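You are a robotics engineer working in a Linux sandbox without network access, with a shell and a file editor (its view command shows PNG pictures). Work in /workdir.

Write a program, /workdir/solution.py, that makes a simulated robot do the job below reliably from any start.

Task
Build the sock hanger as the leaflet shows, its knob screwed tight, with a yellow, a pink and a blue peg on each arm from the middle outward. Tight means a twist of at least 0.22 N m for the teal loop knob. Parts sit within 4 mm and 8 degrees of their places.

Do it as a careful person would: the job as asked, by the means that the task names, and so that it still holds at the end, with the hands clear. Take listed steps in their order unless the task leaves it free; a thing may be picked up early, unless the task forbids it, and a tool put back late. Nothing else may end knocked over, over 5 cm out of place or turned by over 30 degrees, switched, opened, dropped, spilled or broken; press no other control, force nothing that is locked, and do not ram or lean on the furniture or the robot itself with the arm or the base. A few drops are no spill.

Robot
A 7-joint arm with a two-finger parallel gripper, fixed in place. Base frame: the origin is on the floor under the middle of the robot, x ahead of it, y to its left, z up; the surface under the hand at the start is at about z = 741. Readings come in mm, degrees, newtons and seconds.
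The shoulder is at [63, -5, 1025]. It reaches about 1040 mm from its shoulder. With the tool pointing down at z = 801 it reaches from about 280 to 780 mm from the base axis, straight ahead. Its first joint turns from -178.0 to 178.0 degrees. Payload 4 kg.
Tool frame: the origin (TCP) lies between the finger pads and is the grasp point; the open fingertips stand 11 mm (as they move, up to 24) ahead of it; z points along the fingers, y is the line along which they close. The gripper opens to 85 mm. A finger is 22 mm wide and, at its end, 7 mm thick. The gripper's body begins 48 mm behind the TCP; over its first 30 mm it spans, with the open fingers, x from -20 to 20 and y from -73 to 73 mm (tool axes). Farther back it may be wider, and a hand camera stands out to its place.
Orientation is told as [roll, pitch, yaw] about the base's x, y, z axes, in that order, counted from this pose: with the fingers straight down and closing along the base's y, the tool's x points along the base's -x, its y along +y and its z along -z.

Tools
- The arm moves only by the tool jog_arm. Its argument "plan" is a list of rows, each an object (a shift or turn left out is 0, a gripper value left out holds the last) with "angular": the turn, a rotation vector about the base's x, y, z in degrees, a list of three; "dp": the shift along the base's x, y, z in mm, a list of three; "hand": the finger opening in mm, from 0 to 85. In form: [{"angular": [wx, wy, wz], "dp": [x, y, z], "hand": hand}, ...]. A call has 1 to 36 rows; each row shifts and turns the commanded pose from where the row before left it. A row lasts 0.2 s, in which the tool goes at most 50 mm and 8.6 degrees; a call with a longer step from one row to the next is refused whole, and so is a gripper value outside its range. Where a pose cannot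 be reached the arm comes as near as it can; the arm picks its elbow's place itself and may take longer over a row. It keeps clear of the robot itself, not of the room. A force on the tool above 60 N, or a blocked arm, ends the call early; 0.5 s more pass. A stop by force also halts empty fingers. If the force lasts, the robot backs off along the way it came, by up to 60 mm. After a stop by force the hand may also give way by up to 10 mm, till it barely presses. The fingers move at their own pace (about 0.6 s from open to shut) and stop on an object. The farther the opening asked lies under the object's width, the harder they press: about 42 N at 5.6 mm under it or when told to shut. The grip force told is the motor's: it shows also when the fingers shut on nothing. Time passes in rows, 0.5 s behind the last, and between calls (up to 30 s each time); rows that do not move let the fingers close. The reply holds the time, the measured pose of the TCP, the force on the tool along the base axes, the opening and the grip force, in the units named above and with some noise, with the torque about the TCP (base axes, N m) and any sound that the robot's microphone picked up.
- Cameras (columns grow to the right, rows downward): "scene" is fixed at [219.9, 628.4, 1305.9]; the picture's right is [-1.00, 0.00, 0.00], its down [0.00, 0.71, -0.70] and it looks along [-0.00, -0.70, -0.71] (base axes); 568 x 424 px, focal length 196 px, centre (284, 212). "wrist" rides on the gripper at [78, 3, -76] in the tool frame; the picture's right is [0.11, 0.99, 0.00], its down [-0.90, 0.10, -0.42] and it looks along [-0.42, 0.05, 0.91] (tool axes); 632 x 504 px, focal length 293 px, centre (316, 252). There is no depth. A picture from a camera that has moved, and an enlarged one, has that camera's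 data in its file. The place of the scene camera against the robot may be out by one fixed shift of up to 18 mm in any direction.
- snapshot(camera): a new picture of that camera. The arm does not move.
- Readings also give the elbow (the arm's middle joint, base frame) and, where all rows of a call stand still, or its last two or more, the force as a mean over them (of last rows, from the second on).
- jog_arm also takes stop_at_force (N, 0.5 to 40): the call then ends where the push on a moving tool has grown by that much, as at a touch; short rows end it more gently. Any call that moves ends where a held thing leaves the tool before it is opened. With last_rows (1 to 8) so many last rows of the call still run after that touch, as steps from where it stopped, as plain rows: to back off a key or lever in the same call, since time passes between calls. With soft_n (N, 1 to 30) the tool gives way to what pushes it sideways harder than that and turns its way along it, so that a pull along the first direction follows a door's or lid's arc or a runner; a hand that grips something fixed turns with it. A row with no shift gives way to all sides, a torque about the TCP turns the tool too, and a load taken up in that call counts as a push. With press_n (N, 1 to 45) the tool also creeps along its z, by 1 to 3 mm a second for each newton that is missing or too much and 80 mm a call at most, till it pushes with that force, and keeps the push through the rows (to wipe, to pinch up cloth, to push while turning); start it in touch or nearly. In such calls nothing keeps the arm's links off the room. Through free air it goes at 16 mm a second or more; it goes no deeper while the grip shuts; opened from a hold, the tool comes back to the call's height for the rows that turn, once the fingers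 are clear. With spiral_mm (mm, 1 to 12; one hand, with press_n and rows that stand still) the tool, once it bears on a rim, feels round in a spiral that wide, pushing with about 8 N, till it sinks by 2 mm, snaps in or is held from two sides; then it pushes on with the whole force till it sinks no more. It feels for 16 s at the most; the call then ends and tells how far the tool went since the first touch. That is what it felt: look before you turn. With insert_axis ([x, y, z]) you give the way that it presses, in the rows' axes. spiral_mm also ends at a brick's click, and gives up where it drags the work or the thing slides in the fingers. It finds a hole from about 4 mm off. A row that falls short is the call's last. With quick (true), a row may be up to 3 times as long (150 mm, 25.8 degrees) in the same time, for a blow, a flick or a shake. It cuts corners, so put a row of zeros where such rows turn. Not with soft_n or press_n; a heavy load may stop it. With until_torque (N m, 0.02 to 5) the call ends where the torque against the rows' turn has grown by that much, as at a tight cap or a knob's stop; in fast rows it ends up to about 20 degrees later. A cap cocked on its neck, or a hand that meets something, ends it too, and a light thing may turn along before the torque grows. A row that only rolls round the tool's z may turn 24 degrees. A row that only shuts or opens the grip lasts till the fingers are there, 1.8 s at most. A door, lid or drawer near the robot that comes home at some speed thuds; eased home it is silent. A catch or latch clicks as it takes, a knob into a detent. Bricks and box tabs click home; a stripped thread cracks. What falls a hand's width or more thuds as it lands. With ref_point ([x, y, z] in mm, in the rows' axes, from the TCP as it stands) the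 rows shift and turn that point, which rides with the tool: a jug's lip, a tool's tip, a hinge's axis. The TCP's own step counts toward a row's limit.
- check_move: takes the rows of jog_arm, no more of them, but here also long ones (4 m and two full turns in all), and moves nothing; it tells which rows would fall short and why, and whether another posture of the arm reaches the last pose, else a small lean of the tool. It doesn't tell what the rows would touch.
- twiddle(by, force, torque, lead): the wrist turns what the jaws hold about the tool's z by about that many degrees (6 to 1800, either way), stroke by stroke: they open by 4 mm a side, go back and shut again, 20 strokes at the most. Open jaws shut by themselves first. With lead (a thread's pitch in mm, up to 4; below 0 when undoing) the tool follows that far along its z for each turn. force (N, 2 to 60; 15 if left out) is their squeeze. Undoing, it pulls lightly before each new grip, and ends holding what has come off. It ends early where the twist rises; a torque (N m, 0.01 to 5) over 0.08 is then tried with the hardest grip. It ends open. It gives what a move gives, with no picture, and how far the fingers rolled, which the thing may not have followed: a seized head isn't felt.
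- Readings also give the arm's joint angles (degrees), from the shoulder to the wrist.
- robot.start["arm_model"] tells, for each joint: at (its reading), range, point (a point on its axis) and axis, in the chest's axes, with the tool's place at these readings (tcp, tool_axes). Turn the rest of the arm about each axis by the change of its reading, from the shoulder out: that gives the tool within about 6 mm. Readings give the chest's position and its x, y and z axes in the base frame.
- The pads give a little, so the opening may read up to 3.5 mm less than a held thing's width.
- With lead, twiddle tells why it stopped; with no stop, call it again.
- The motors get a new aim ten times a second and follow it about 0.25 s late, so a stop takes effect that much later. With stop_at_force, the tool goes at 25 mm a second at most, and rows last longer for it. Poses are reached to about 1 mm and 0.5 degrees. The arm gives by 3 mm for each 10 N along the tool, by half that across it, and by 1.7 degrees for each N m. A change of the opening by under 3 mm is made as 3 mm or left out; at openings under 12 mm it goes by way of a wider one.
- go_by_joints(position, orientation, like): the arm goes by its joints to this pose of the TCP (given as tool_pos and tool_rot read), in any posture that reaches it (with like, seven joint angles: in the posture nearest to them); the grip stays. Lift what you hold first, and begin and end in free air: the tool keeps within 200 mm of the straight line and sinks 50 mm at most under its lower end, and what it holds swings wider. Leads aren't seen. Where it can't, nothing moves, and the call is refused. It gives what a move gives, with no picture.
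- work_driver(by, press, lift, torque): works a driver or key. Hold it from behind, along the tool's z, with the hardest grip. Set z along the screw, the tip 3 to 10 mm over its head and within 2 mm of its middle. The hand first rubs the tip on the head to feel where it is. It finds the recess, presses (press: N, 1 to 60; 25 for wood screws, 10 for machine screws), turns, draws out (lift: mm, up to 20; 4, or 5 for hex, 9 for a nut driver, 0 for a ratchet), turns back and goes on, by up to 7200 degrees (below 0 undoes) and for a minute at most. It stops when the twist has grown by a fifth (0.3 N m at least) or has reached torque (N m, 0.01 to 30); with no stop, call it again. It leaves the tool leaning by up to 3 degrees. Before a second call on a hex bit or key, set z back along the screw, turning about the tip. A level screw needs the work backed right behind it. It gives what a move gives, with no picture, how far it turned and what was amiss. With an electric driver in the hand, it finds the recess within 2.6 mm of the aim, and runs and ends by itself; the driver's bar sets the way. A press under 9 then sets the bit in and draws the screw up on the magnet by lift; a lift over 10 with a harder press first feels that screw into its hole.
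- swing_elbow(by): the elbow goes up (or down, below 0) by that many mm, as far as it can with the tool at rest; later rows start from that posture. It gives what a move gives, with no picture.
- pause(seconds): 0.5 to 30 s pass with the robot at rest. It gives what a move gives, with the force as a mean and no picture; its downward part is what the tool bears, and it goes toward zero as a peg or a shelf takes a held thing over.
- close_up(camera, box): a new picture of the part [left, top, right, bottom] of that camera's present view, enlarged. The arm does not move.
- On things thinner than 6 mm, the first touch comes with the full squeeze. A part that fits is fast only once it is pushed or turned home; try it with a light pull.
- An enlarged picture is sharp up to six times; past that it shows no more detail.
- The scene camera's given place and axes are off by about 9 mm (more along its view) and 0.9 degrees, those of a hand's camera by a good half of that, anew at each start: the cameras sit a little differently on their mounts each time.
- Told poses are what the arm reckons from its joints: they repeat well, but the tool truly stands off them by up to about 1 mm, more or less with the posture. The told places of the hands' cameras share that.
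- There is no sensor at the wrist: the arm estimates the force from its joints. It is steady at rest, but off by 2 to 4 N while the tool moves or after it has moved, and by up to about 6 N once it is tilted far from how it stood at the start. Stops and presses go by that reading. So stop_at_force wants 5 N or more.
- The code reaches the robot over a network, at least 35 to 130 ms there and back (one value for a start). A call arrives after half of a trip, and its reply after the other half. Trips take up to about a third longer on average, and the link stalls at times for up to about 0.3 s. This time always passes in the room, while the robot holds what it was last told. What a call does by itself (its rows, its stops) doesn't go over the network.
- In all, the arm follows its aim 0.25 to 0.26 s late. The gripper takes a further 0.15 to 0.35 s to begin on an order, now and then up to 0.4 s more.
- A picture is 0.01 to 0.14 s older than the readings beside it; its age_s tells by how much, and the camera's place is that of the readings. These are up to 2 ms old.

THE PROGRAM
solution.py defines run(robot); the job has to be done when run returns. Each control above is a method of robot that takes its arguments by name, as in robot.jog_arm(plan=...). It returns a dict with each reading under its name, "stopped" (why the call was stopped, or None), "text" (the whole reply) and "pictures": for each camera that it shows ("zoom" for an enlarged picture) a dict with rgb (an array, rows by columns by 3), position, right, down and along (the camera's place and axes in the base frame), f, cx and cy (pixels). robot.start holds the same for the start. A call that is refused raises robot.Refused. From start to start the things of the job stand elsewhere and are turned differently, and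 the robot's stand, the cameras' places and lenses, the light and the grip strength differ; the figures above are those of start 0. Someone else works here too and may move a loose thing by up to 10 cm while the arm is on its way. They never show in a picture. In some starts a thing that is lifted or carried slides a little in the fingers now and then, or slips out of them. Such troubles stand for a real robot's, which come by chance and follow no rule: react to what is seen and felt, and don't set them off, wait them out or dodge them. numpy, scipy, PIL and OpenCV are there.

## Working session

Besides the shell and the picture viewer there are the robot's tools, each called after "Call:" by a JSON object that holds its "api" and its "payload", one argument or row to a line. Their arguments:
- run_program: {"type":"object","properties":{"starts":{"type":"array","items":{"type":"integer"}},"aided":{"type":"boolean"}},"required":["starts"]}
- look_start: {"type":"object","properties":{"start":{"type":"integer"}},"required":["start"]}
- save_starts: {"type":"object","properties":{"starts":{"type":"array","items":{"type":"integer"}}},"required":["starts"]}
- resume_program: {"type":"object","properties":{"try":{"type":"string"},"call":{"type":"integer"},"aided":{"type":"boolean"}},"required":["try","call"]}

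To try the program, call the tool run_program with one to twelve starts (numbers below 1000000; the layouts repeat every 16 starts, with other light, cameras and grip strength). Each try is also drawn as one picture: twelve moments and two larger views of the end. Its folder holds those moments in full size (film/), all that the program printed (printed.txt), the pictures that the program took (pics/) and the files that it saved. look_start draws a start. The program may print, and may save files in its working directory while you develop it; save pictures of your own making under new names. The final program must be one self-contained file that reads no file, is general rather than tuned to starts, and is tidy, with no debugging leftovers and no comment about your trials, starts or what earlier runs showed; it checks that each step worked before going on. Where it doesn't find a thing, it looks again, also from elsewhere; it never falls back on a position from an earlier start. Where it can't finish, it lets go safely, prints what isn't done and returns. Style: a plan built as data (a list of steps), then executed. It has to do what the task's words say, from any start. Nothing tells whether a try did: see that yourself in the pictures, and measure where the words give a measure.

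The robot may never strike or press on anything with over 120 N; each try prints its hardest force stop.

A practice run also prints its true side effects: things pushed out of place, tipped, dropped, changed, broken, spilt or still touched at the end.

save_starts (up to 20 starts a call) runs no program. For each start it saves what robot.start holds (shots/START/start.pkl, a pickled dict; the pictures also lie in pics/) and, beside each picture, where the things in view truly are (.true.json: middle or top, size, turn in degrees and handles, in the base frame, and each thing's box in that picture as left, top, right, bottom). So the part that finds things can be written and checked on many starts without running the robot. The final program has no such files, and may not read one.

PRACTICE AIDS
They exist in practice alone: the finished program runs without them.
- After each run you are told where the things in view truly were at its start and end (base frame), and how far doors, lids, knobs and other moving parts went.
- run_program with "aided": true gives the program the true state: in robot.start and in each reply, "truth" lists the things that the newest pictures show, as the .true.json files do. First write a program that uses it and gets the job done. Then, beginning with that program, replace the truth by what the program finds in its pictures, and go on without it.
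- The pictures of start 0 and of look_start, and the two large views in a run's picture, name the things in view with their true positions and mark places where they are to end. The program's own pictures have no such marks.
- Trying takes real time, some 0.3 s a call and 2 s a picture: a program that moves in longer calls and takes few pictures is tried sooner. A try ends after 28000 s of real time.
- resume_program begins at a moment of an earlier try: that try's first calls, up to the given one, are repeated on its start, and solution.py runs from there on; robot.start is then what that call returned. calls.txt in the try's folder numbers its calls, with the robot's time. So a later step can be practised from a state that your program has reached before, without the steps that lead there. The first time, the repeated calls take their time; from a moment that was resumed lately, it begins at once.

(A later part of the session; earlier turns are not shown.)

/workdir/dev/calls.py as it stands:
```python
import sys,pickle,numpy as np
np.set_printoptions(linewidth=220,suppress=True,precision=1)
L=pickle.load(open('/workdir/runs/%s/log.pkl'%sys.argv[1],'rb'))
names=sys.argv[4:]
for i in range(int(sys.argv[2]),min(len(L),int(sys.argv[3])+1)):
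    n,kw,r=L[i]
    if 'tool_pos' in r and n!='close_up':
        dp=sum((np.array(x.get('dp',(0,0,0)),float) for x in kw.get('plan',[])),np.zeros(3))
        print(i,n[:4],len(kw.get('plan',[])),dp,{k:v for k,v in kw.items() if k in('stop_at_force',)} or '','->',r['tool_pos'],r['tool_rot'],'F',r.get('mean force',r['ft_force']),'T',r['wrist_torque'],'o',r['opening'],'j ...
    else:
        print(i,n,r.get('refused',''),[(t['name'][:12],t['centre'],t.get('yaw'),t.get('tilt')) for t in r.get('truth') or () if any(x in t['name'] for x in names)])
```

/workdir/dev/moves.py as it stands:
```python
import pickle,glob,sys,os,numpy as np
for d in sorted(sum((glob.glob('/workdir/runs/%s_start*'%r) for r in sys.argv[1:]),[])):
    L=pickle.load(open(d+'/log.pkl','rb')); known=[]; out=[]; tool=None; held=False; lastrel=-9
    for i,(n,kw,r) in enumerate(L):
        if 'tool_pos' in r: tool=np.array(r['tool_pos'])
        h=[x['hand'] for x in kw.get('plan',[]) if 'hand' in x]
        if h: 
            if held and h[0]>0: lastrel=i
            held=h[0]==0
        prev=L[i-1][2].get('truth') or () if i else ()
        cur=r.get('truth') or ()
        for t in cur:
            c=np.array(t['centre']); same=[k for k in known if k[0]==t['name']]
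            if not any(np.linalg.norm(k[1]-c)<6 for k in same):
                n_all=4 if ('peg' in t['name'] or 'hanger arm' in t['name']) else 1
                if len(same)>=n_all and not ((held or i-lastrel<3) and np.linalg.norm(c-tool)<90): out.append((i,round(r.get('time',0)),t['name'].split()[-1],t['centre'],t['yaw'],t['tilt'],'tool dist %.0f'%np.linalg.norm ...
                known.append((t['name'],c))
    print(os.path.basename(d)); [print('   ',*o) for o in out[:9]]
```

Call:
{"api": "run_program", "payload": {
  "starts": [3,8,9,15,16,17,18,21,23,27,28,29],
  "aided": true
}}

```text
start 3: the program ran to its end; ended at 1361 s after 705 calls; force stops 0; side effects: none; picture: runs/021_start3/film.png
truly, at the start (base frame, mm): sock hanger stand middle [571.0, 194.0, 843.0], turned -110.0 degrees; teal hanger arm middle [452.0, 603.0, 777.0], turned 21.0 degrees; teal hanger arm middle [464.0, 552.0, 777.0], turned 33.0 degrees; teal hanger arm middle [488.0, 508.0, 777.0], turned 25.0 degrees; teal hanger arm middle [492.0, 456.0, 777.0], turned 15.0 degrees; white hub cover middle [597.0, 617.0, 768.0], turned -112.0 degrees; teal loop knob middle [611.0, 480.0, 772.0], turned 12.0 degrees; yellow hanging peg middle [591.0, -106.0, 795.0], turned 69.0 degrees; yellow hanging peg middle [423.0, -117.0, 795.0], turned 78.0 degrees; yellow hanging peg middle [523.0, -42.0, 795.0], turned 78.0 degrees; yellow hanging peg middle [612.0, -13.0, 795.0], turned 78.0 degrees; pink hanging peg middle [444.0, -24.0, 795.0], turned 87.0 degrees; pink hanging peg middle [581.0, -152.0, 795.0], turned -93.0 degrees; pink hanging peg middle [433.0, -71.0, 795.0], turned -111.0 degrees; pink hanging peg middle [533.0, 5.0, 795.0], turned 78.0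 degrees; blue hanging peg middle [502.0, -134.0, 795.0], turned 78.0 degrees
truly, at the end (base frame, mm): sock hanger stand middle [571.0, 195.0, 843.0], turned -112.0 degrees; teal hanger arm middle [535.0, 277.0, 899.0], turned 115.0 degrees; teal hanger arm middle [653.0, 230.0, 899.0], turned 23.0 degrees; teal hanger arm middle [489.0, 158.0, 899.0], turned -156.0 degrees; teal hanger arm middle [606.0, 112.0, 899.0], turned -68.0 degrees; white hub cover middle [572.0, 194.0, 920.0], turned -87.0 degrees; teal loop knob middle [571.0, 195.0, 946.0], turned -70.0 degrees; yellow hanging peg middle [506.0, 165.0, 898.0], turned -156.0 degrees; yellow hanging peg middle [637.0, 223.0, 898.0], turned 23.0 degrees; yellow hanging peg middle [542.0, 260.0, 898.0], turned 114.0 degrees; yellow hanging peg middle [599.0, 128.0, 898.0], turned -68.0 degrees; pink hanging peg middle [613.0, 94.0, 898.0], turned 114.0 degrees; pink hanging peg middle [672.0, 239.0, 898.0], turned -156.0 degrees; pink hanging peg middle [471.0, 150.0, 898.0], turned 23.0 degrees; pink hanging peg middle [526.0, 294.0, 898.0], turned 113.0 degrees; blue hanging peg middle [437.0, 134.0, 898.0], turned -156.0 degrees

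start 8: the program ran to its end; ended at 1276 s after 697 calls; force stops 0; side effects: none; picture: runs/021_start8/film.png
truly, at the start (base frame, mm): sock hanger stand middle [514.0, 283.0, 849.0], turned -147.0 degrees; teal hanger arm middle [522.0, 666.0, 779.0], turned -8.0 degrees; teal hanger arm middle [532.0, 609.0, 781.0], turned 4.0 degrees; teal hanger arm middle [513.0, 553.0, 781.0], turned -8.0 degrees; teal hanger arm middle [511.0, 498.0, 781.0], turned -18.0 degrees; white hub cover middle [674.0, 608.0, 771.0], turned -95.0 degrees; teal loop knob middle [667.0, 511.0, 782.0], turned -80.0 degrees; yellow hanging peg middle [561.0, -86.0, 800.0], turned 97.0 degrees; yellow hanging peg middle [390.0, -130.0, 800.0], turned 83.0 degrees; yellow hanging peg middle [478.0, -34.0, 800.0], turned -94.0 degrees; yellow hanging peg middle [564.0, 13.0, 800.0], turned -98.0 degrees; pink hanging peg middle [393.0, -31.0, 800.0], turned 97.0 degrees; pink hanging peg middle [559.0, -136.0, 800.0], turned -97.0 degrees; pink hanging peg middle [391.0, -80.0, 800.0], turned 94.0 degrees; pink hanging peg middle [479.0, 16.0, 800.0], turned 88.0 degrees; blue hanging peg middle [474.0, -133.0, 800.0], turned 98.0 degrees
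truly, at the end (base frame, mm): sock hanger stand middle [514.0, 283.0, 849.0], turned -147.0 degrees; teal hanger arm middle [606.0, 265.0, 908.0], turned -11.0 degrees; teal hanger arm middle [534.0, 375.0, 908.0], turned 77.0 degrees; teal hanger arm middle [494.0, 191.0, 908.0], turned -102.0 degrees; teal hanger arm middle [422.0, 304.0, 908.0], turned 168.0 degrees; white hub cover middle [514.0, 284.0, 930.0], turned 156.0 degrees; teal loop knob middle [514.0, 283.0, 958.0], turned 119.0 degrees; yellow hanging peg middle [498.0, 210.0, 907.0], turned 77.0 degrees; yellow hanging peg middle [531.0, 357.0, 907.0], turned 77.0 degrees; yellow hanging peg middle [441.0, 299.0, 907.0], turned -12.0 degrees; yellow hanging peg middle [588.0, 269.0, 907.0], turned 168.0 degrees; pink hanging peg middle [626.0, 261.0, 907.0], turned -12.0 degrees; pink hanging peg middle [401.0, 307.0, 907.0], turned -12.0 degrees; pink hanging peg middle [489.0, 170.0, 907.0], turned 77.0 degrees; pink hanging peg middle [539.0, 396.0, 907.0], turned 77.0 degrees; blue hanging peg middle [363.0, 316.0, 907.0], turned 168.0 degrees

start 9: the program ran to its end; ended at 1218 s after 688 calls; force stops 0; side effects: none; picture: runs/021_start9/film.png
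truly, at the start (base frame, mm): sock hanger stand middle [545.0, 180.0, 829.0], turned 30.0 degrees; teal hanger arm middle [582.0, 606.0, 745.0], turned -10.0 degrees; teal hanger arm middle [541.0, 536.0, 762.0], turned -6.0 degrees; teal hanger arm middle [526.0, 482.0, 762.0], turned -17.0 degrees; teal hanger arm middle [522.0, 403.0, 757.0], turned 1.0 degrees; white hub cover middle [680.0, 510.0, 753.0], turned 0.0 degrees; teal loop knob middle [661.0, 411.0, 763.0], turned 48.0 degrees; yellow hanging peg middle [729.0, -46.0, 780.0], turned 97.0 degrees; yellow hanging peg middle [585.0, -139.0, 780.0], turned -65.0 degrees; yellow hanging peg middle [636.0, -23.0, 780.0], turned -83.0 degrees; yellow hanging peg middle [701.0, 47.0, 780.0], turned 105.0 degrees; pink hanging peg middle [557.0, -46.0, 780.0], turned 97.0 degrees; pink hanging peg middle [742.0, -92.0, 780.0], turned 106.0 degrees; pink hanging peg middle [571.0, -92.0, 780.0], turned -71.0 degrees; pink hanging peg middle [623.0, 24.0, 780.0], turned 106.0 degrees; blue hanging peg middle [664.0, -116.0, 780.0], turned 106.0 degrees
truly, at the end (base frame, mm): sock hanger stand middle [547.0, 181.0, 829.0], turned 29.0 degrees; teal hanger arm middle [635.0, 157.0, 886.0], turned -15.0 degrees; teal hanger arm middle [459.0, 206.0, 886.0], turned 164.0 degrees; teal hanger arm middle [573.0, 269.0, 886.0], turned 73.0 degrees; teal hanger arm middle [520.0, 94.0, 886.0], turned -107.0 degrees; white hub cover middle [546.0, 181.0, 907.0], turned -110.0 degrees; teal loop knob middle [547.0, 181.0, 934.0], turned -85.0 degrees; yellow hanging peg middle [526.0, 112.0, 885.0], turned 73.0 degrees; yellow hanging peg middle [568.0, 251.0, 885.0], turned -107.0 degrees; yellow hanging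 peg middle [478.0, 201.0, 885.0], turned -16.0 degrees; yellow hanging peg middle [617.0, 162.0, 885.0], turned -15.0 degrees; pink hanging peg middle [514.0, 75.0, 885.0], turned 73.0 degrees; pink hanging peg middle [655.0, 152.0, 885.0], turned -16.0 degrees; pink hanging peg middle [440.0, 212.0, 885.0], turned -17.0 degrees; pink hanging peg middle [579.0, 288.0, 885.0], turned 73.0 degrees; blue hanging peg middle [403.0, 223.0, 885.0], turned 164.0 degrees

start 15: the program ran to its end; ended at 1476 s after 804 calls; force stops 0; side effects: none; picture: runs/021_start15/film.png
truly, at the start (base frame, mm): sock hanger stand middle [637.0, 309.0, 838.0], turned 83.0 degrees; teal hanger arm middle [558.0, 668.0, 770.0], turned -21.0 degrees; teal hanger arm middle [540.0, 618.0, 770.0], turned -12.0 degrees; teal hanger arm middle [549.0, 557.0, 770.0], turned -11.0 degrees; teal hanger arm middle [532.0, 512.0, 770.0], turned -4.0 degrees; white hub cover middle [694.0, 627.0, 761.0], turned -167.0 degrees; teal loop knob middle [680.0, 517.0, 771.0], turned 83.0 degrees; yellow hanging peg middle [719.0, -63.0, 789.0], turned 80.0 degrees; yellow hanging peg middle [546.0, -83.0, 789.0], turned 80.0 degrees; yellow hanging peg middle [645.0, 0.0, 789.0], turned -109.0 degrees; yellow hanging peg middle [736.0, 34.0, 789.0], turned 80.0 degrees; pink hanging peg middle [563.0, 14.0, 789.0], turned 80.0 degrees; pink hanging peg middle [711.0, -111.0, 789.0], turned 75.0 degrees; pink hanging peg middle [555.0, -35.0, 789.0], turned 80.0 degrees; pink hanging peg middle [654.0, 48.0, 789.0], turned -104.0 degrees; blue hanging peg middle [629.0, -97.0, 789.0], turned -109.0 degrees
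truly, at the end (base frame, mm): sock hanger stand middle [637.0, 309.0, 838.0], turned 84.0 degrees; teal hanger arm middle [564.0, 252.0, 896.0], turned -143.0 degrees; teal hanger arm middle [709.0, 367.0, 896.0], turned 39.0 degrees; teal hanger arm middle [580.0, 381.0, 896.0], turned 128.0 degrees; teal hanger arm middle [695.0, 237.0, 896.0], turned -50.0 degrees; white hub cover middle [638.0, 308.0, 918.0], turned 90.0 degrees; teal loop knob middle [637.0, 309.0, 945.0], turned -121.0 degrees; yellow hanging peg middle [579.0, 264.0, 895.0], turned 37.0 degrees; yellow hanging peg middle [695.0, 355.0, 895.0], turned 39.0 degrees; yellow hanging peg middle [592.0, 366.0, 895.0], turned -52.0 degrees; yellow hanging peg middle [684.0, 251.0, 895.0], turned 129.0 degrees; pink hanging peg middle [708.0, 221.0, 895.0], turned 129.0 degrees; pink hanging peg middle [548.0, 240.0, 895.0], turned 37.0 degrees; pink hanging peg middle [725.0, 381.0, 895.0], turned 39.0 degrees; pink hanging peg middle [568.0, 397.0, 895.0], turned -53.0 degrees; blue hanging peg middle [734.0, 190.0, 895.0], turned -51.0 degrees

start 16: the program ran to its end; ended at 1209 s after 679 calls; force stops 0; side effects: none; picture: runs/021_start16/film.png
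truly, at the start (base frame, mm): sock hanger stand middle [478.0, 185.0, 838.0], turned -121.0 degrees; teal hanger arm middle [538.0, 578.0, 772.0], turned 1.0 degrees; teal hanger arm middle [517.0, 518.0, 772.0], turned -13.0 degrees; teal hanger arm middle [515.0, 463.0, 772.0], turned 0.0 degrees; teal hanger arm middle [493.0, 413.0, 772.0], turned -13.0 degrees; white hub cover middle [664.0, 506.0, 763.0], turned 47.0 degrees; teal loop knob middle [637.0, 412.0, 773.0], turned 55.0 degrees; yellow hanging peg middle [563.0, -141.0, 790.0], turned 71.0 degrees; yellow hanging peg middle [392.0, -140.0, 790.0], turned -116.0 degrees; yellow hanging peg middle [499.0, -71.0, 790.0], turned 73.0 degrees; yellow hanging peg middle [591.0, -49.0, 790.0], turned 73.0 degrees; pink hanging peg middle [420.0, -47.0, 790.0], turned -103.0 degrees; pink hanging peg middle [549.0, -187.0, 790.0], turned 73.0 degrees; pink hanging peg middle [406.0, -94.0, 790.0], turned 66.0 degrees; pink hanging peg middle [513.0, -25.0, 790.0], turned 73.0 degrees; blue hanging peg middle [470.0, -163.0, 790.0], turned 74.0 degrees
truly, at the end (base frame, mm): sock hanger stand middle [477.0, 185.0, 838.0], turned -123.0 degrees; teal hanger arm middle [388.0, 165.0, 895.0], turned -167.0 degrees; teal hanger arm middle [456.0, 274.0, 895.0], turned 104.0 degrees; teal hanger arm middle [496.0, 96.0, 895.0], turned -78.0 degrees; teal hanger arm middle [565.0, 207.0, 895.0], turned 14.0 degrees; white hub cover middle [477.0, 185.0, 917.0], turned -138.0 degrees; teal loop knob middle [477.0, 185.0, 943.0], turned -101.0 degrees; yellow hanging peg middle [460.0, 255.0, 894.0], turned 103.0 degrees; yellow hanging peg middle [491.0, 114.0, 894.0], turned -78.0 degrees; yellow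 hanging peg middle [547.0, 203.0, 894.0], turned 14.0 degrees; yellow hanging peg middle [407.0, 169.0, 894.0], turned -167.0 degrees; pink hanging peg middle [451.0, 293.0, 895.0], turned -78.0 degrees; pink hanging peg middle [584.0, 212.0, 894.0], turned 13.0 degrees; pink hanging peg middle [369.0, 160.0, 894.0], turned -168.0 degrees; pink hanging peg middle [500.0, 76.0, 894.0], turned 102.0 degrees; blue hanging peg middle [441.0, 331.0, 894.0], turned 104.0 degrees

start 17: the program ran to its end; ended at 1523 s after 776 calls; force stops 0; side effects: none; picture: runs/021_start17/film.png
truly, at the start (base frame, mm): sock hanger stand middle [524.0, 89.0, 847.0], turned 6.0 degrees; teal hanger arm middle [533.0, 582.0, 778.0], turned -14.0 degrees; teal hanger arm middle [524.0, 522.0, 778.0], turned 2.0 degrees; teal hanger arm middle [526.0, 458.0, 778.0], turned -3.0 degrees; teal hanger arm middle [515.0, 407.0, 776.0], turned -5.0 degrees; white hub cover middle [681.0, 526.0, 769.0], turned 37.0 degrees; teal loop knob middle [647.0, 432.0, 773.0], turned 109.0 degrees; yellow hanging peg middle [662.0, -212.0, 797.0], turned 79.0 degrees; yellow hanging peg middle [486.0, -228.0, 797.0], turned 79.0 degrees; yellow hanging peg middle [589.0, -147.0, 797.0], turned -93.0 degrees; yellow hanging peg middle [682.0, -115.0, 797.0], turned 79.0 degrees; pink hanging peg middle [506.0, -130.0, 797.0], turned 79.0 degrees; pink hanging peg middle [653.0, -261.0, 797.0], turned 79.0 degrees; pink hanging peg middle [496.0, -179.0, 797.0], turned 79.0 degrees; pink hanging peg middle [599.0, -98.0, 797.0], turned -99.0 degrees; blue hanging peg middle [569.0, -245.0, 797.0], turned 79.0 degrees
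truly, at the end (base frame, mm): sock hanger stand middle [524.0, 89.0, 847.0], turned 5.0 degrees; teal hanger arm middle [583.0, 162.0, 906.0], turned 51.0 degrees; teal hanger arm middle [596.0, 29.0, 906.0], turned -39.0 degrees; teal hanger arm middle [463.0, 17.0, 906.0], turned -130.0 degrees; teal hanger arm middle [452.0, 150.0, 906.0], turned 139.0 degrees; white hub cover middle [525.0, 89.0, 928.0], turned -104.0 degrees; teal loop knob middle [524.0, 89.0, 956.0], turned -135.0 degrees; yellow hanging peg middle [476.0, 32.0, 905.0], turned -130.0 degrees; yellow hanging peg middle [571.0, 148.0, 905.0], turned 51.0 degrees; yellow hanging peg middle [466.0, 137.0, 905.0], turned -41.0 degrees; yellow hanging peg middle [582.0, 41.0, 905.0], turned -40.0 degrees; pink hanging peg middle [437.0, 163.0, 905.0], turned 140.0 degrees; pink hanging peg middle [612.0, 16.0, 905.0], turned -39.0 degrees; pink hanging peg middle [596.0, 178.0, 905.0], turned 51.0 degrees; pink hanging peg middle [450.0, 0.0, 905.0], turned 49.0 degrees; blue hanging peg middle [406.0, 189.0, 905.0], turned 139.0 degrees

start 18: the program ran to its end; ended at 1391 s after 768 calls; force stops 0; side effects: none; picture: runs/021_start18/film.png
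truly, at the start (base frame, mm): sock hanger stand middle [590.0, 281.0, 836.0], turned -66.0 degrees; teal hanger arm middle [556.0, 718.0, 772.0], turned -4.0 degrees; teal hanger arm middle [549.0, 660.0, 772.0], turned 7.0 degrees; teal hanger arm middle [560.0, 616.0, 772.0], turned 1.0 degrees; teal hanger arm middle [498.0, 557.0, 770.0], turned -23.0 degrees; white hub cover middle [695.0, 676.0, 763.0], turned 34.0 degrees; teal loop knob middle [701.0, 459.0, 764.0], turned -1.0 degrees; yellow hanging peg middle [601.0, -68.0, 790.0], turned 93.0 degrees; yellow hanging peg middle [445.0, -122.0, 790.0], turned 92.0 degrees; yellow hanging peg middle [520.0, -25.0, 790.0], turned -79.0 degrees; yellow hanging peg middle [597.0, 25.0, 790.0], turned 98.0 degrees; pink hanging peg middle [440.0, -29.0, 790.0], turned 93.0 degrees; pink hanging peg middle [603.0, -115.0, 790.0], turned 93.0 degrees; pink hanging peg middle [442.0, -75.0, 790.0], turned -85.0 degrees; pink hanging peg middle [517.0, 21.0, 790.0], turned 93.0 degrees; blue hanging peg middle [524.0, -119.0, 790.0], turned 95.0 degrees
truly, at the end (base frame, mm): sock hanger stand middle [589.0, 280.0, 836.0], turned -70.0 degrees; teal hanger arm middle [553.0, 199.0, 892.0], turned -114.0 degrees; teal hanger arm middle [670.0, 245.0, 891.0], turned -23.0 degrees; teal hanger arm middle [627.0, 360.0, 891.0], turned 65.0 degrees; teal hanger arm middle [509.0, 315.0, 892.0], turned 157.0 degrees; white hub cover middle [590.0, 279.0, 912.0], turned 94.0 degrees; teal loop knob middle [589.0, 280.0, 938.0], turned 152.0 degrees; yellow hanging peg middle [560.0, 216.0, 891.0], turned 67.0 degrees; yellow hanging peg middle [620.0, 344.0, 891.0], turned -115.0 degrees; yellow hanging peg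 middle [653.0, 251.0, 891.0], turned -23.0 degrees; yellow hanging peg middle [525.0, 308.0, 891.0], turned 157.0 degrees; pink hanging peg middle [689.0, 237.0, 890.0], turned -22.0 degrees; pink hanging peg middle [490.0, 323.0, 891.0], turned 157.0 degrees; pink hanging peg middle [636.0, 377.0, 891.0], turned 65.0 degrees; pink hanging peg middle [545.0, 182.0, 891.0], turned 67.0 degrees; blue hanging peg middle [723.0, 223.0, 890.0], turned -23.0 degrees

start 21: the program ran to its end; ended at 2176 s after 1094 calls; force stops 0; side effects: none; picture: runs/021_start21/film.png
truly, at the start (base frame, mm): sock hanger stand middle [584.0, 210.0, 845.0], turned 109.0 degrees; teal hanger arm middle [508.0, 648.0, 761.0], turned 105.0 degrees; teal hanger arm middle [523.0, 540.0, 780.0], turned -18.0 degrees; teal hanger arm middle [523.0, 485.0, 780.0], turned -6.0 degrees; teal hanger arm middle [488.0, 396.0, 761.0], turned -149.0 degrees; white hub cover middle [675.0, 543.0, 770.0], turned -77.0 degrees; teal loop knob middle [652.0, 435.0, 775.0], turned -126.0 degrees; yellow hanging peg middle [673.0, -145.0, 798.0], turned 85.0 degrees; yellow hanging peg middle [506.0, -177.0, 798.0], turned 92.0 degrees; yellow hanging peg middle [596.0, -90.0, 798.0], turned 75.0 degrees; yellow hanging peg middle [682.0, -50.0, 798.0], turned -86.0 degrees; pink hanging peg middle [515.0, -82.0, 798.0], turned -97.0 degrees; pink hanging peg middle [668.0, -192.0, 798.0], turned 78.0 degrees; pink hanging peg middle [511.0, -130.0, 798.0], turned 75.0 degrees; pink hanging peg middle [601.0, -42.0, 798.0], turned 89.0 degrees; blue hanging peg middle [587.0, -185.0, 798.0], turned 79.0 degrees
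truly, at the end (base frame, mm): sock hanger stand middle [584.0, 210.0, 845.0], turned 108.0 degrees; teal hanger arm middle [664.0, 168.0, 902.0], turned -28.0 degrees; teal hanger arm middle [543.0, 130.0, 902.0], turned -117.0 degrees; teal hanger arm middle [504.0, 251.0, 902.0], turned 153.0 degrees; white hub cover middle [584.0, 209.0, 923.0], turned -21.0 degrees; teal loop knob middle [584.0, 210.0, 950.0], turned -52.0 degrees; yellow hanging peg middle [521.0, 243.0, 901.0], turned 153.0 degrees; yellow hanging peg middle [499.0, -166.0, 798.0], turned 87.0 degrees; pink hanging peg middle [516.0, -73.0, 798.0], turned -101.0 degrees; pink hanging peg middle [658.0, -196.0, 798.0], turned 73.0 degrees; pink hanging peg middle [507.0, -119.0, 798.0], turned 72.0 degrees; pink hanging peg middle [606.0, -41.0, 798.0], turned 79.0 degrees; blue hanging peg middle [578.0, -181.0, 798.0], turned 74.0 degrees; blue hanging peg middle [676.0, -104.0, 798.0], turned 79.0 degrees; blue hanging peg middle [587.0, -134.0, 798.0], turned -108.0 degrees; blue hanging peg middle [526.0, -26.0, 798.0], turned 79.0 degrees
solution.py:1931: UserWarning: Gimbal lock detected. Setting third angle to zero since it is not possible to uniquely determine all angles.
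  note("set down", move.goal.frame)  #D

start 23: the program ran to its end; ended at 1218 s after 667 calls; force stops 0; side effects: none; picture: runs/021_start23/film.png
truly, at the start (base frame, mm): sock hanger stand middle [439.0, 232.0, 836.0], turned 162.0 degrees; teal hanger arm middle [399.0, 541.0, 769.0], turned 8.0 degrees; teal hanger arm middle [406.0, 488.0, 769.0], turned 8.0 degrees; teal hanger arm middle [408.0, 435.0, 769.0], turned 1.0 degrees; teal hanger arm middle [416.0, 387.0, 769.0], turned 4.0 degrees; white hub cover middle [547.0, 528.0, 760.0], turned -85.0 degrees; teal loop knob middle [573.0, 391.0, 765.0], turned -83.0 degrees; yellow hanging peg middle [592.0, -75.0, 787.0], turned 97.0 degrees; yellow hanging peg middle [437.0, -144.0, 787.0], turned 97.0 degrees; yellow hanging peg middle [505.0, -38.0, 787.0], turned 97.0 degrees; yellow hanging peg middle [580.0, 20.0, 787.0], turned 89.0 degrees; pink hanging peg middle [424.0, -48.0, 787.0], turned 97.0 degrees; pink hanging peg middle [599.0, -123.0, 787.0], turned -84.0 degrees; pink hanging peg middle [430.0, -96.0, 787.0], turned 97.0 degrees; pink hanging peg middle [499.0, 10.0, 787.0], turned 106.0 degrees; blue hanging peg middle [518.0, -133.0, 787.0], turned 97.0 degrees
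truly, at the end (base frame, mm): sock hanger stand middle [439.0, 231.0, 836.0], turned 161.0 degrees; teal hanger arm middle [357.0, 191.0, 892.0], turned -154.0 degrees; teal hanger arm middle [478.0, 149.0, 892.0], turned -64.0 degrees; teal hanger arm middle [521.0, 270.0, 892.0], turned 26.0 degrees; teal hanger arm middle [399.0, 313.0, 892.0], turned 116.0 degrees; white hub cover middle [439.0, 232.0, 914.0], turned -26.0 degrees; teal loop knob middle [439.0, 231.0, 941.0], turned 39.0 degrees; yellow hanging peg middle [408.0, 296.0, 891.0], turned 117.0 degrees; yellow hanging peg middle [470.0, 166.0, 891.0], turned 115.0 degrees; yellow hanging peg middle [374.0, 200.0, 891.0], turned 26.0 degrees; yellow hanging peg middle [505.0, 262.0, 891.0], turned -154.0 degrees; pink hanging peg middle [339.0, 183.0, 891.0], turned 25.0 degrees; pink hanging peg middle [540.0, 279.0, 892.0], turned 26.0 degrees; pink hanging peg middle [390.0, 331.0, 891.0], turned 117.0 degrees; pink hanging peg middle [486.0, 131.0, 891.0], turned 116.0 degrees; blue hanging peg middle [304.0, 166.0, 891.0], turned 26.0 degrees

start 27: the program ran to its end; ended at 1510 s after 832 calls; force stops 0; side effects: none; picture: runs/021_start27/film.png
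truly, at the start (base frame, mm): sock hanger stand middle [462.0, 345.0, 841.0], turned 47.0 degrees; teal hanger arm middle [483.0, 744.0, 752.0], turned 105.0 degrees; teal hanger arm middle [520.0, 644.0, 772.0], turned 19.0 degrees; teal hanger arm middle [521.0, 589.0, 772.0], turned 19.0 degrees; teal hanger arm middle [546.0, 529.0, 772.0], turned 22.0 degrees; white hub cover middle [660.0, 694.0, 762.0], turned 61.0 degrees; teal loop knob middle [675.0, 558.0, 767.0], turned -164.0 degrees; yellow hanging peg middle [607.0, -38.0, 791.0], turned 80.0 degrees; yellow hanging peg middle [430.0, -32.0, 791.0], turned -102.0 degrees; yellow hanging peg middle [542.0, 36.0, 791.0], turned 72.0 degrees; yellow hanging peg middle [638.0, 57.0, 791.0], turned 72.0 degrees; pink hanging peg middle [461.0, 63.0, 791.0], turned -117.0 degrees; pink hanging peg middle [591.0, -85.0, 791.0], turned 62.0 degrees; pink hanging peg middle [445.0, 16.0, 791.0], turned 81.0 degrees; pink hanging peg middle [557.0, 84.0, 791.0], turned 72.0 degrees; blue hanging peg middle [510.0, -59.0, 791.0], turned -115.0 degrees
truly, at the end (base frame, mm): sock hanger stand middle [463.0, 344.0, 841.0], turned 42.0 degrees; teal hanger arm middle [455.0, 250.0, 900.0], turned -95.0 degrees; teal hanger arm middle [369.0, 352.0, 899.0], turned 175.0 degrees; teal hanger arm middle [557.0, 340.0, 899.0], turned -2.0 degrees; teal hanger arm middle [469.0, 438.0, 900.0], turned 86.0 degrees; white hub cover middle [462.0, 345.0, 922.0], turned 90.0 degrees; teal loop knob middle [463.0, 344.0, 950.0], turned -125.0 degrees; yellow hanging peg middle [469.0, 420.0, 899.0], turned -94.0 degrees; yellow hanging peg middle [457.0, 270.0, 899.0], turned -94.0 degrees; yellow hanging peg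 middle [388.0, 350.0, 899.0], turned 174.0 degrees; yellow hanging peg middle [538.0, 341.0, 899.0], turned 178.0 degrees; pink hanging peg middle [348.0, 354.0, 898.0], turned -5.0 degrees; pink hanging peg middle [578.0, 339.0, 898.0], turned 178.0 degrees; pink hanging peg middle [453.0, 230.0, 899.0], turned 85.0 degrees; pink hanging peg middle [471.0, 460.0, 899.0], turned -94.0 degrees; blue hanging peg middle [473.0, 500.0, 899.0], turned -94.0 degrees
solution.py:1931: UserWarning: Gimbal lock detected. Setting third angle to zero since it is not possible to uniquely determine all angles.
  note("set down", move.goal.frame)  #D

start 28: the program ran to its end; ended at 549 s after 290 calls; force stops 0; side effects: socks knob is still touched; picture: runs/021_start28/film.png
truly, at the start (base frame, mm): sock hanger stand middle [699.0, 152.0, 841.0], turned -106.0 degrees; teal hanger arm middle [567.0, 481.0, 773.0], turned 26.0 degrees; teal hanger arm middle [623.0, 435.0, 775.0], turned 3.0 degrees; teal hanger arm middle [627.0, 382.0, 775.0], turned 3.0 degrees; teal hanger arm middle [630.0, 329.0, 775.0], turned 3.0 degrees; white hub cover middle [765.0, 464.0, 766.0], turned -56.0 degrees; teal loop knob middle [673.0, 259.0, 761.0], turned 46.0 degrees; yellow hanging peg middle [681.0, -173.0, 793.0], turned -105.0 degrees; yellow hanging peg middle [515.0, -201.0, 793.0], turned 83.0 degrees; yellow hanging peg middle [606.0, -117.0, 793.0], turned 83.0 degrees; yellow hanging peg middle [692.0, -79.0, 793.0], turned 83.0 degrees; pink hanging peg middle [527.0, -107.0, 793.0], turned 85.0 degrees; pink hanging peg middle [675.0, -220.0, 793.0], turned 83.0 degrees; pink hanging peg middle [521.0, -154.0, 793.0], turned 83.0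 degrees; pink hanging peg middle [612.0, -70.0, 793.0], turned -96.0 degrees; blue hanging peg middle [595.0, -211.0, 793.0], turned 83.0 degrees
truly, at the end (base frame, mm): sock hanger stand middle [699.0, 152.0, 841.0], turned -106.0 degrees; teal hanger arm middle [655.0, 230.0, 894.0], turned 119.0 degrees; teal hanger arm middle [777.0, 196.0, 894.0], turned 29.0 degrees; teal hanger arm middle [621.0, 108.0, 894.0], turned -151.0 degrees; teal hanger arm middle [743.0, 74.0, 894.0], turned -61.0 degrees; white hub cover middle [699.0, 152.0, 919.0], turned -133.0 degrees; teal loop knob middle [699.0, 157.0, 991.0], turned 27.0 degrees; yellow hanging peg middle [681.0, -173.0, 793.0], turned -105.0 degrees; yellow hanging peg middle [515.0, -201.0, 793.0], turned 83.0 degrees; yellow hanging peg middle [606.0, -117.0, 793.0], turned 83.0 degrees; yellow hanging peg middle [692.0, -79.0, 793.0], turned 83.0 degrees; pink hanging peg middle [527.0, -107.0, 793.0], turned 85.0 degrees; pink hanging peg middle [675.0, -220.0, 793.0], turned 83.0 degrees; pink hanging peg middle [521.0, -154.0, 793.0], turned 83.0 degrees; pink hanging peg middle [612.0, -70.0, 793.0], turned -96.0 degrees; blue hanging peg middle [595.0, -211.0, 793.0], turned 83.0 degrees
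solution.py:1796: UserWarning: Gimbal lock detected. Setting third angle to zero since it is not possible to uniquely determine all angles.
  note("take", part.kind, part.frame, "grip", grip.frame, grip.width, grip.cost, self.planner.play(part, grip))  #D
solution.py:1931: UserWarning: Gimbal lock detected. Setting third angle to zero since it is not possible to uniquely determine all angles.
  note("set down", move.goal.frame)  #D

start 29: the program ran to its end; ended at 1084 s after 536 calls; force stops 0; side effects: none; picture: runs/021_start29/film.png
truly, at the start (base frame, mm): sock hanger stand middle [618.0, 322.0, 844.0], turned -145.0 degrees; teal hanger arm middle [500.0, 687.0, 779.0], turned 7.0 degrees; teal hanger arm middle [512.0, 647.0, 779.0], turned 9.0 degrees; teal hanger arm middle [512.0, 583.0, 779.0], turned 7.0 degrees; teal hanger arm middle [525.0, 525.0, 779.0], turned 20.0 degrees; white hub cover middle [645.0, 673.0, 770.0], turned 26.0 degrees; teal loop knob middle [668.0, 579.0, 780.0], turned 6.0 degrees; yellow hanging peg middle [731.0, 56.0, 797.0], turned 99.0 degrees; yellow hanging peg middle [580.0, -16.0, 797.0], turned 99.0 degrees; yellow hanging peg middle [644.0, 90.0, 797.0], turned 99.0 degrees; yellow hanging peg middle [715.0, 149.0, 797.0], turned -74.0 degrees; pink hanging peg middle [565.0, 77.0, 797.0], turned 108.0 degrees; pink hanging peg middle [738.0, 10.0, 797.0], turned 95.0 degrees; pink hanging peg middle [573.0, 30.0, 797.0], turned 99.0 degrees; pink hanging peg middle [636.0, 136.0, 797.0], turned -73.0 degrees; blue hanging peg middle [659.0, -3.0, 797.0], turned -77.0 degrees
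truly, at the end (base frame, mm): sock hanger stand middle [619.0, 324.0, 844.0], turned -149.0 degrees; teal hanger arm middle [597.0, 238.0, 900.0], turned -105.0 degrees; teal hanger arm middle [706.0, 303.0, 900.0], turned -13.0 degrees; teal hanger arm middle [640.0, 410.0, 900.0], turned 77.0 degrees; teal hanger arm middle [533.0, 346.0, 900.0], turned 166.0 degrees; white hub cover middle [619.0, 323.0, 921.0], turned -102.0 degrees; teal loop knob middle [619.0, 324.0, 947.0], turned -101.0 degrees; yellow hanging peg middle [552.0, 341.0, 899.0], turned -13.0 degrees; yellow hanging peg middle [636.0, 393.0, 899.0], turned -103.0 degrees; yellow hanging peg middle [601.0, 256.0, 899.0], turned 75.0 degrees; yellow hanging peg middle [608.0, 197.0, 754.0], turned -170.0 degrees; pink hanging peg middle [565.0, 77.0, 797.0], turned 108.0 degrees; pink hanging peg middle [738.0, 10.0, 797.0], turned 95.0 degrees; pink hanging peg middle [573.0, 30.0, 797.0], turned 99.0 degrees; pink hanging peg middle [636.0, 136.0, 797.0], turned -73.0 degrees; blue hanging peg middle [659.0, -3.0, 797.0], turned -77.0 degrees
```

```bash
cd /workdir && cat dev/sum.sh; sh dev/sum.sh 021; grep -h "twists" runs/021_start*/out.txt | cut -c1-200
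```

```text
for d in $(ls -d runs/$1_start* | sort -V); do echo "== $d"; grep -hE "Trying|Stopped|built|CRASH|Error|not clear|Looking" $d/out.txt | sed -E 's/Trying again to [^,]*, as/!/; s/Not done.*//' | tr '\n' ' ' | cut -c1-${2:-520}; echo; done
== runs/021_start3
[702] The hanger is built. 

== runs/021_start8
[695] The hanger is built. 

== runs/021_start9
[686] The hanger is built. 

== runs/021_start15
[156] ! the arm does not lie as expected. [801] The hanger is built. 

== runs/021_start16
[677] The hanger is built. 

== runs/021_start17
[208] ! the knob does not lie as expected. [773] The hanger is built. 

== runs/021_start18
[146] ! the arm does not lie as expected. [766] The hanger is built. 

== runs/021_start21
[536] ! the yellow peg does not lie as expected. [635] ! a part is missing. [741] ! a part is missing. [855] ! a part is missing. [973] ! a part is missing. [1091] Stopped, as a part is missing.  

== runs/021_start23
[665] The hanger is built. 

== runs/021_start27
[830] The hanger is built. 

== runs/021_start28
[185] ! the arm does not lie as expected. [284] ! the arm does not get where it is sent (it falls short). [285] ! the arm does not get where it is sent (it falls short). [286] ! the arm does not get where it is sent (it falls short). [287] ! the arm does not get where it is sent (it falls short). [288] ! the arm does not get where it is sent (it falls short). [289] Stopped, as the arm does not get where it is sent (it falls short).  [290] The hand is not clear, as the arm does not get where it is sent (it falls sho

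== runs/021_start29
[145] ! the arm does not lie as expected. [364] ! the yellow peg slipped out of the fingers. [475] ! the part is out of the hand's reach. [485] ! the part is out of the hand's reach. [495] ! the part is out of the hand's reach. [505] ! the part is out of the hand's reach. [515] ! the part is out of the hand's reach. [533] Stopped, as the part is out of the hand's reach.  

[350] twists [0.4 0.4] [-0.72  1.4   0.77]
[264] twists [0.18 0.39 0.3  0.47] [ 0.32 -0.19 -0.27]
[308] twists [0.05 0.39 0.39] [ 0.36  1.4  -0.58]
[348] twists [0.06 0.18 0.28 0.4  0.42] [-0.18  0.67  1.17]
[426] twists [0.19 0.18 0.28 0.33 0.17 0.24 0.21 0.3  0.21 0.31 0.26 0.41 0.17 0.23 0.17 0.52] [-0.29  0.16  2.44]
[249] twists [0.27 0.47] [0.51 0.06 0.26]
[405] twists [ 0.06  0.01 -0.02  0.09  0.05  0.07  0.12  0.21  0.33  0.35  0.38] [ 1.86 -0.65  0.58]
[342] twists [0.31 0.29 0.27 0.01 0.38 0.21 0.45] [ 0.15 -0.13  0.04]
[290] twists [0.05 0.16 0.43 0.22 0.44] [ 0.49 -1.74  0.65]
[286] twists [0.25 0.4  0.6 ] [-0.59  0.5  -0.34]
[290] twists [0.08 0.39 0.48] [ 0.53 -2.03 -0.33]
```

```bash
cd /workdir && python3 dev/moves.py 021 | grep -v "knob.*tool dist [0-9]$" | cut -c1-200
```

```text
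021_start15
    155 295 arm [570.0, 585.0, 766.0] -108.0 180 tool dist 99
021_start16
021_start17
    207 391 knob [646.0, 473.0, 773.0] -176.0 90 tool dist 101
021_start18
    145 269 arm [537.0, 637.0, 766.0] 6.0 16 tool dist 93
021_start21
    511 1026 peg [499.0, -166.0, 798.0] 87.0 0 tool dist 161
    511 1026 peg [516.0, -73.0, 798.0] -101.0 0 tool dist 131
    511 1026 peg [658.0, -196.0, 798.0] 73.0 0 tool dist 159
    511 1026 peg [507.0, -119.0, 798.0] 72.0 0 tool dist 139
021_start23
021_start27
    319 770 arm [368.0, 346.0, 899.0] 179.0 0 tool dist 110
    319 770 arm [463.0, 439.0, 899.0] 89.0 0 tool dist 110
    328 782 arm [461.0, 251.0, 899.0] -91.0 0 tool dist 110
    331 785 arm [556.0, 343.0, 899.0] -1.0 0 tool dist 110
    383 852 arm [369.0, 352.0, 899.0] 175.0 0 tool dist 109
    383 852 arm [469.0, 439.0, 899.0] 86.0 0 tool dist 110
021_start28
    184 361 arm [643.0, 406.0, 775.0] 3.0 0 tool dist 133
021_start29
    340 786 arm [532.0, 343.0, 900.0] 168.0 0 tool dist 103
    341 787 arm [639.0, 410.0, 900.0] 77.0 0 tool dist 105
    364 822 peg [609.0, 196.0, 761.0] -98.0 89 tool dist 322
    365 824 peg [608.0, 197.0, 754.0] -170.0 89 tool dist 329
021_start3
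021_start8
021_start9
```

```bash
cd /workdir && awk -F'[][]' '$2>=490 && $2<=640' runs/021_start21/out.txt | cut -c1-220 | head -60; python3 dev/calls.py 021_start21 500 520 | cut -c1-250
```

```text
[490]   entered 6 [ 0.59  0.38 -5.92] [-2.54  0.27  3.  ]
[495]   pressed 3 6.14 8.67
[496]   down 1 [ 0.2  0.7  1.2  0.3 -0.3 -0.1] [2.02 0.48 4.28]
[499]   sighting yellow peg on arm 2 [ -0.8  -0.2   0.6   0.3  -0.1 179.8] 0.91
[499] SAVED yellow peg
[499] take yellow peg [597.7 -89.3 814.7   0.1   0.  -95.3] grip [  0.    0.   26.5 180.    0.   90. ] 11.42 0.00 10
[503]   hanger [-0.9 -1.6  0.  -0.  -0.   0. ] 0.99
[505]   seen [ 0.6  0.1  0.   0.  -0.  -9.9] 0.97
[510]   shut 11.60 [-0.1 -0.1 -0.6 -0.   0.2 -0.1] [-0.65  0.28  2.94]
[514]   hanger [-0.5 -1.1  0.  -0.  -0.  -0. ] 0.95
[516]   held [-0.2  0.2 -0.4 -0.3  1.8  0.2] 0.83 11.60 
[516]   host [ 0.6 -0.8 -0.7 -0.1 -0.   0. ] 1.00
[518]   held [ 0.1 -0.2 -0.2  0.3  0.   0. ] 0.84 11.60 
[518]   host [-0.1 -0.1 -0.2 -0.  -0.   0.1] 1.00
[521]   entered 3.50 [ 0.03  0.55 -3.99] [-2.27  0.15  2.8 ]
[522]   entered 6 [ 0.23  0.55 -6.39] [-2.56 -0.68  2.96]
[527]   pressed 3 6.36 8.43
[528]   down 1 [-1.   0.5  1.5  0.3  0.   0.1] [ 2.25 -0.2   5.23]
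[531]   sighting yellow peg on arm 3 [-0.4  0.5  1.3  0.2 -0.9 -0.2] 0.99
[531] SAVED yellow peg
[531] take yellow peg [ 508.3 -177.3  814.5    0.1    0.   -95.3] grip [  0.    0.   26.5 180.    0.   90. ] 11.42 0.00 10
[536]   seen [-7.3  2.2 -0.  -0.   0.   1.3] 0.10
[536] Trying again to hang a yellow peg in each inner slot, as the yellow peg does not lie as expected.
[539]   hanger [-0.7  0.2  0.  -0.  -0.  -0. ] 0.87
[543]   sighting yellow peg on arm 4 [ 0.  0.  0.  0. -0.  0.] 0.00
[632]   by joints [-7.1, 15.0, 1.0, 87.4, 34.5, 62.1, -37.4] [ -7.69  14.84   0.    87.74  34.9   61.84 -37.91] None
[635] SAVED yellow peg
[635] Trying again to hang a yellow peg in each inner slot, as a part is missing.
[638]   hanger [ 0.  0. -0. -0.  0. -0.] 0.00
500 jog_ 4 [ 0.   0.  29.8]  -> [521.0, 243.6, 1026.6] [0.2, 0.7, -117.0] F [-2.59, -0.43, 0.82] T [0.18, -0.52, -0.11] o 21.6 j [23 30 -9 70  4 80 32]  
501 jog_ 3 [0. 0. 0.]  -> [521.0, 243.6, 1026.6] [0.2, 0.6, -117.0] F [-2.6, -0.21, 0.68] T [0.18, -0.51, -0.1] o 31.6 j [23 30 -9 70  4 80 32]  
502 jog_ 13 [  76.6 -333.    -0.6]  -> [597.4, -89.2, 1025.0] [-0.4, 0.0, 175.2] F [-1.79, -0.27, 2.46] T [0.11, -0.3, -0.21] o 31.6 j [-5 34 10 64 -6 83  9]  
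503 close_up  []
504 jog_ 7 [   0.2   -0.2 -128.8]  -> [597.7, -89.5, 896.9] [0.3, 0.1, 174.4] F [-1.32, 0.28, 0.83] T [0.0, -0.36, -0.26] o 31.6 j [-4 39  9 79 -6 63  8]  
505 close_up  []
506 jog_ 4 [ -0.1  -0.5 -23.7]  -> [597.9, -90.1, 873.5] [-0.2, -0.2, 165.0] F [-0.77, 0.85, 1.6] T [-0.16, -0.18, -0.21] o 31.6 j [-4 41 11 80 -8 60  1]  
507 jog_ 5 [ -0.3   0.1 -14.3] {'stop_at_force': 7.0} -> [597.2, -89.6, 859.0] [0.0, 0.2, 165.0] F [-0.4, -0.26, 3.32] T [0.15, -0.37, 0.04] o 31.6 j [-3 42 11 82 -9 57  1]  
508 jog_ 5 [  0.5  -0.4 -13.8] {'stop_at_force': 7.0} -> [598.2, -90.6, 844.8] [0.0, 0.2, 164.4] F [-1.05, 0.62, 1.94] T [-0.08, -0.45, -0.06] o 31.6 j [-4 43 11 82 -9 56  1]  
509 jog_ 3 [-0.5  0.6 -3.6] {'stop_at_force': 7.0} -> [597.5, -90.0, 841.7] [0.0, 0.2, 164.9] F [-0.67, 0.15, 2.65] T [0.02, -0.27, -0.1] o 31.6 j [-4 43 11 82 -9 55  1]  
510 jog_ 3 [0. 0. 0.]  -> [597.6, -89.9, 841.8] [0.0, 0.3, 165.0] F [-0.65, 0.28, 2.94] T [0.02, -0.28, -0.08] o 11.6 j [-4 43 11 82 -9 55  1]  
511 jog_ 8 [ 0.   0.  57.5]  -> [597.8, -89.7, 899.2] [-0.1, 0.1, 165.0] F [-1.31, -0.79, 1.16] T [0.08, -0.28, -0.15] o 11.6 j [-3 39 11 78 -8 63  1]  
512 jog_ 8 [  0.   -0.  180.3]  -> [597.3, -89.7, 1079.5] [0.0, 0.0, 165.0] F [-0.69, -0.42, 1.02] T [-0.13, -0.17, -0.06] o 11.6 j [-4 33 12 55 -6 92 -1]  
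513 jog_ 11 [-45.  237.5  -0. ]  -> [552.6, 147.9, 1079.6] [-0.1, 0.5, 153.2] F [-1.28, -1.45, 0.59] T [0.07, -0.26, -0.07] o 11.6 j [ 24  28  13  64  -6  88 -39]  
514 close_up  []
515 jog_ 5 [  0.5  -1.  -69.8]  -> [553.3, 146.6, 1009.9] [0.3, 0.0, 152.7] F [-1.29, 0.25, 2.78] T [0.0, -0.36, -0.01] o 11.6 j [ 24  30  13  74  -6  78 -39]  
516 close_up  []
517 jog_ 4 [-1.1  0.9 -9.4] {'stop_at_force': 7.0} -> [552.3, 147.1, 1000.6] [1.7, 0.5, 153.0] F [-1.97, -0.08, 2.64] T [-0.15, -0.49, -0.13] o 11.6 j [ 25  31  13  74  -5  77 -40]  
518 close_up  []
519 jog_ 3 [ 0.3  0.5 -4.1] {'stop_at_force': 7.0} -> [552.5, 147.4, 996.7] [2.0, 0.0, 153.0] F [-1.68, 0.54, 1.68] T [-0.21, -0.26, -0.01] o 11.6 j [ 25  31  13  74  -5  77 -40]  
520 jog_ 3 [ 0.1  0.2 -2.2] {'stop_at_force': 7.0} -> [552.5, 148.2, 994.0] [2.1, 0.5, 153.0] F [-1.66, 1.19, 2.63] T [-0.12, -0.37, -0.13] o 11.6 j [ 25  31  13  74  -5  76 -40]  
```

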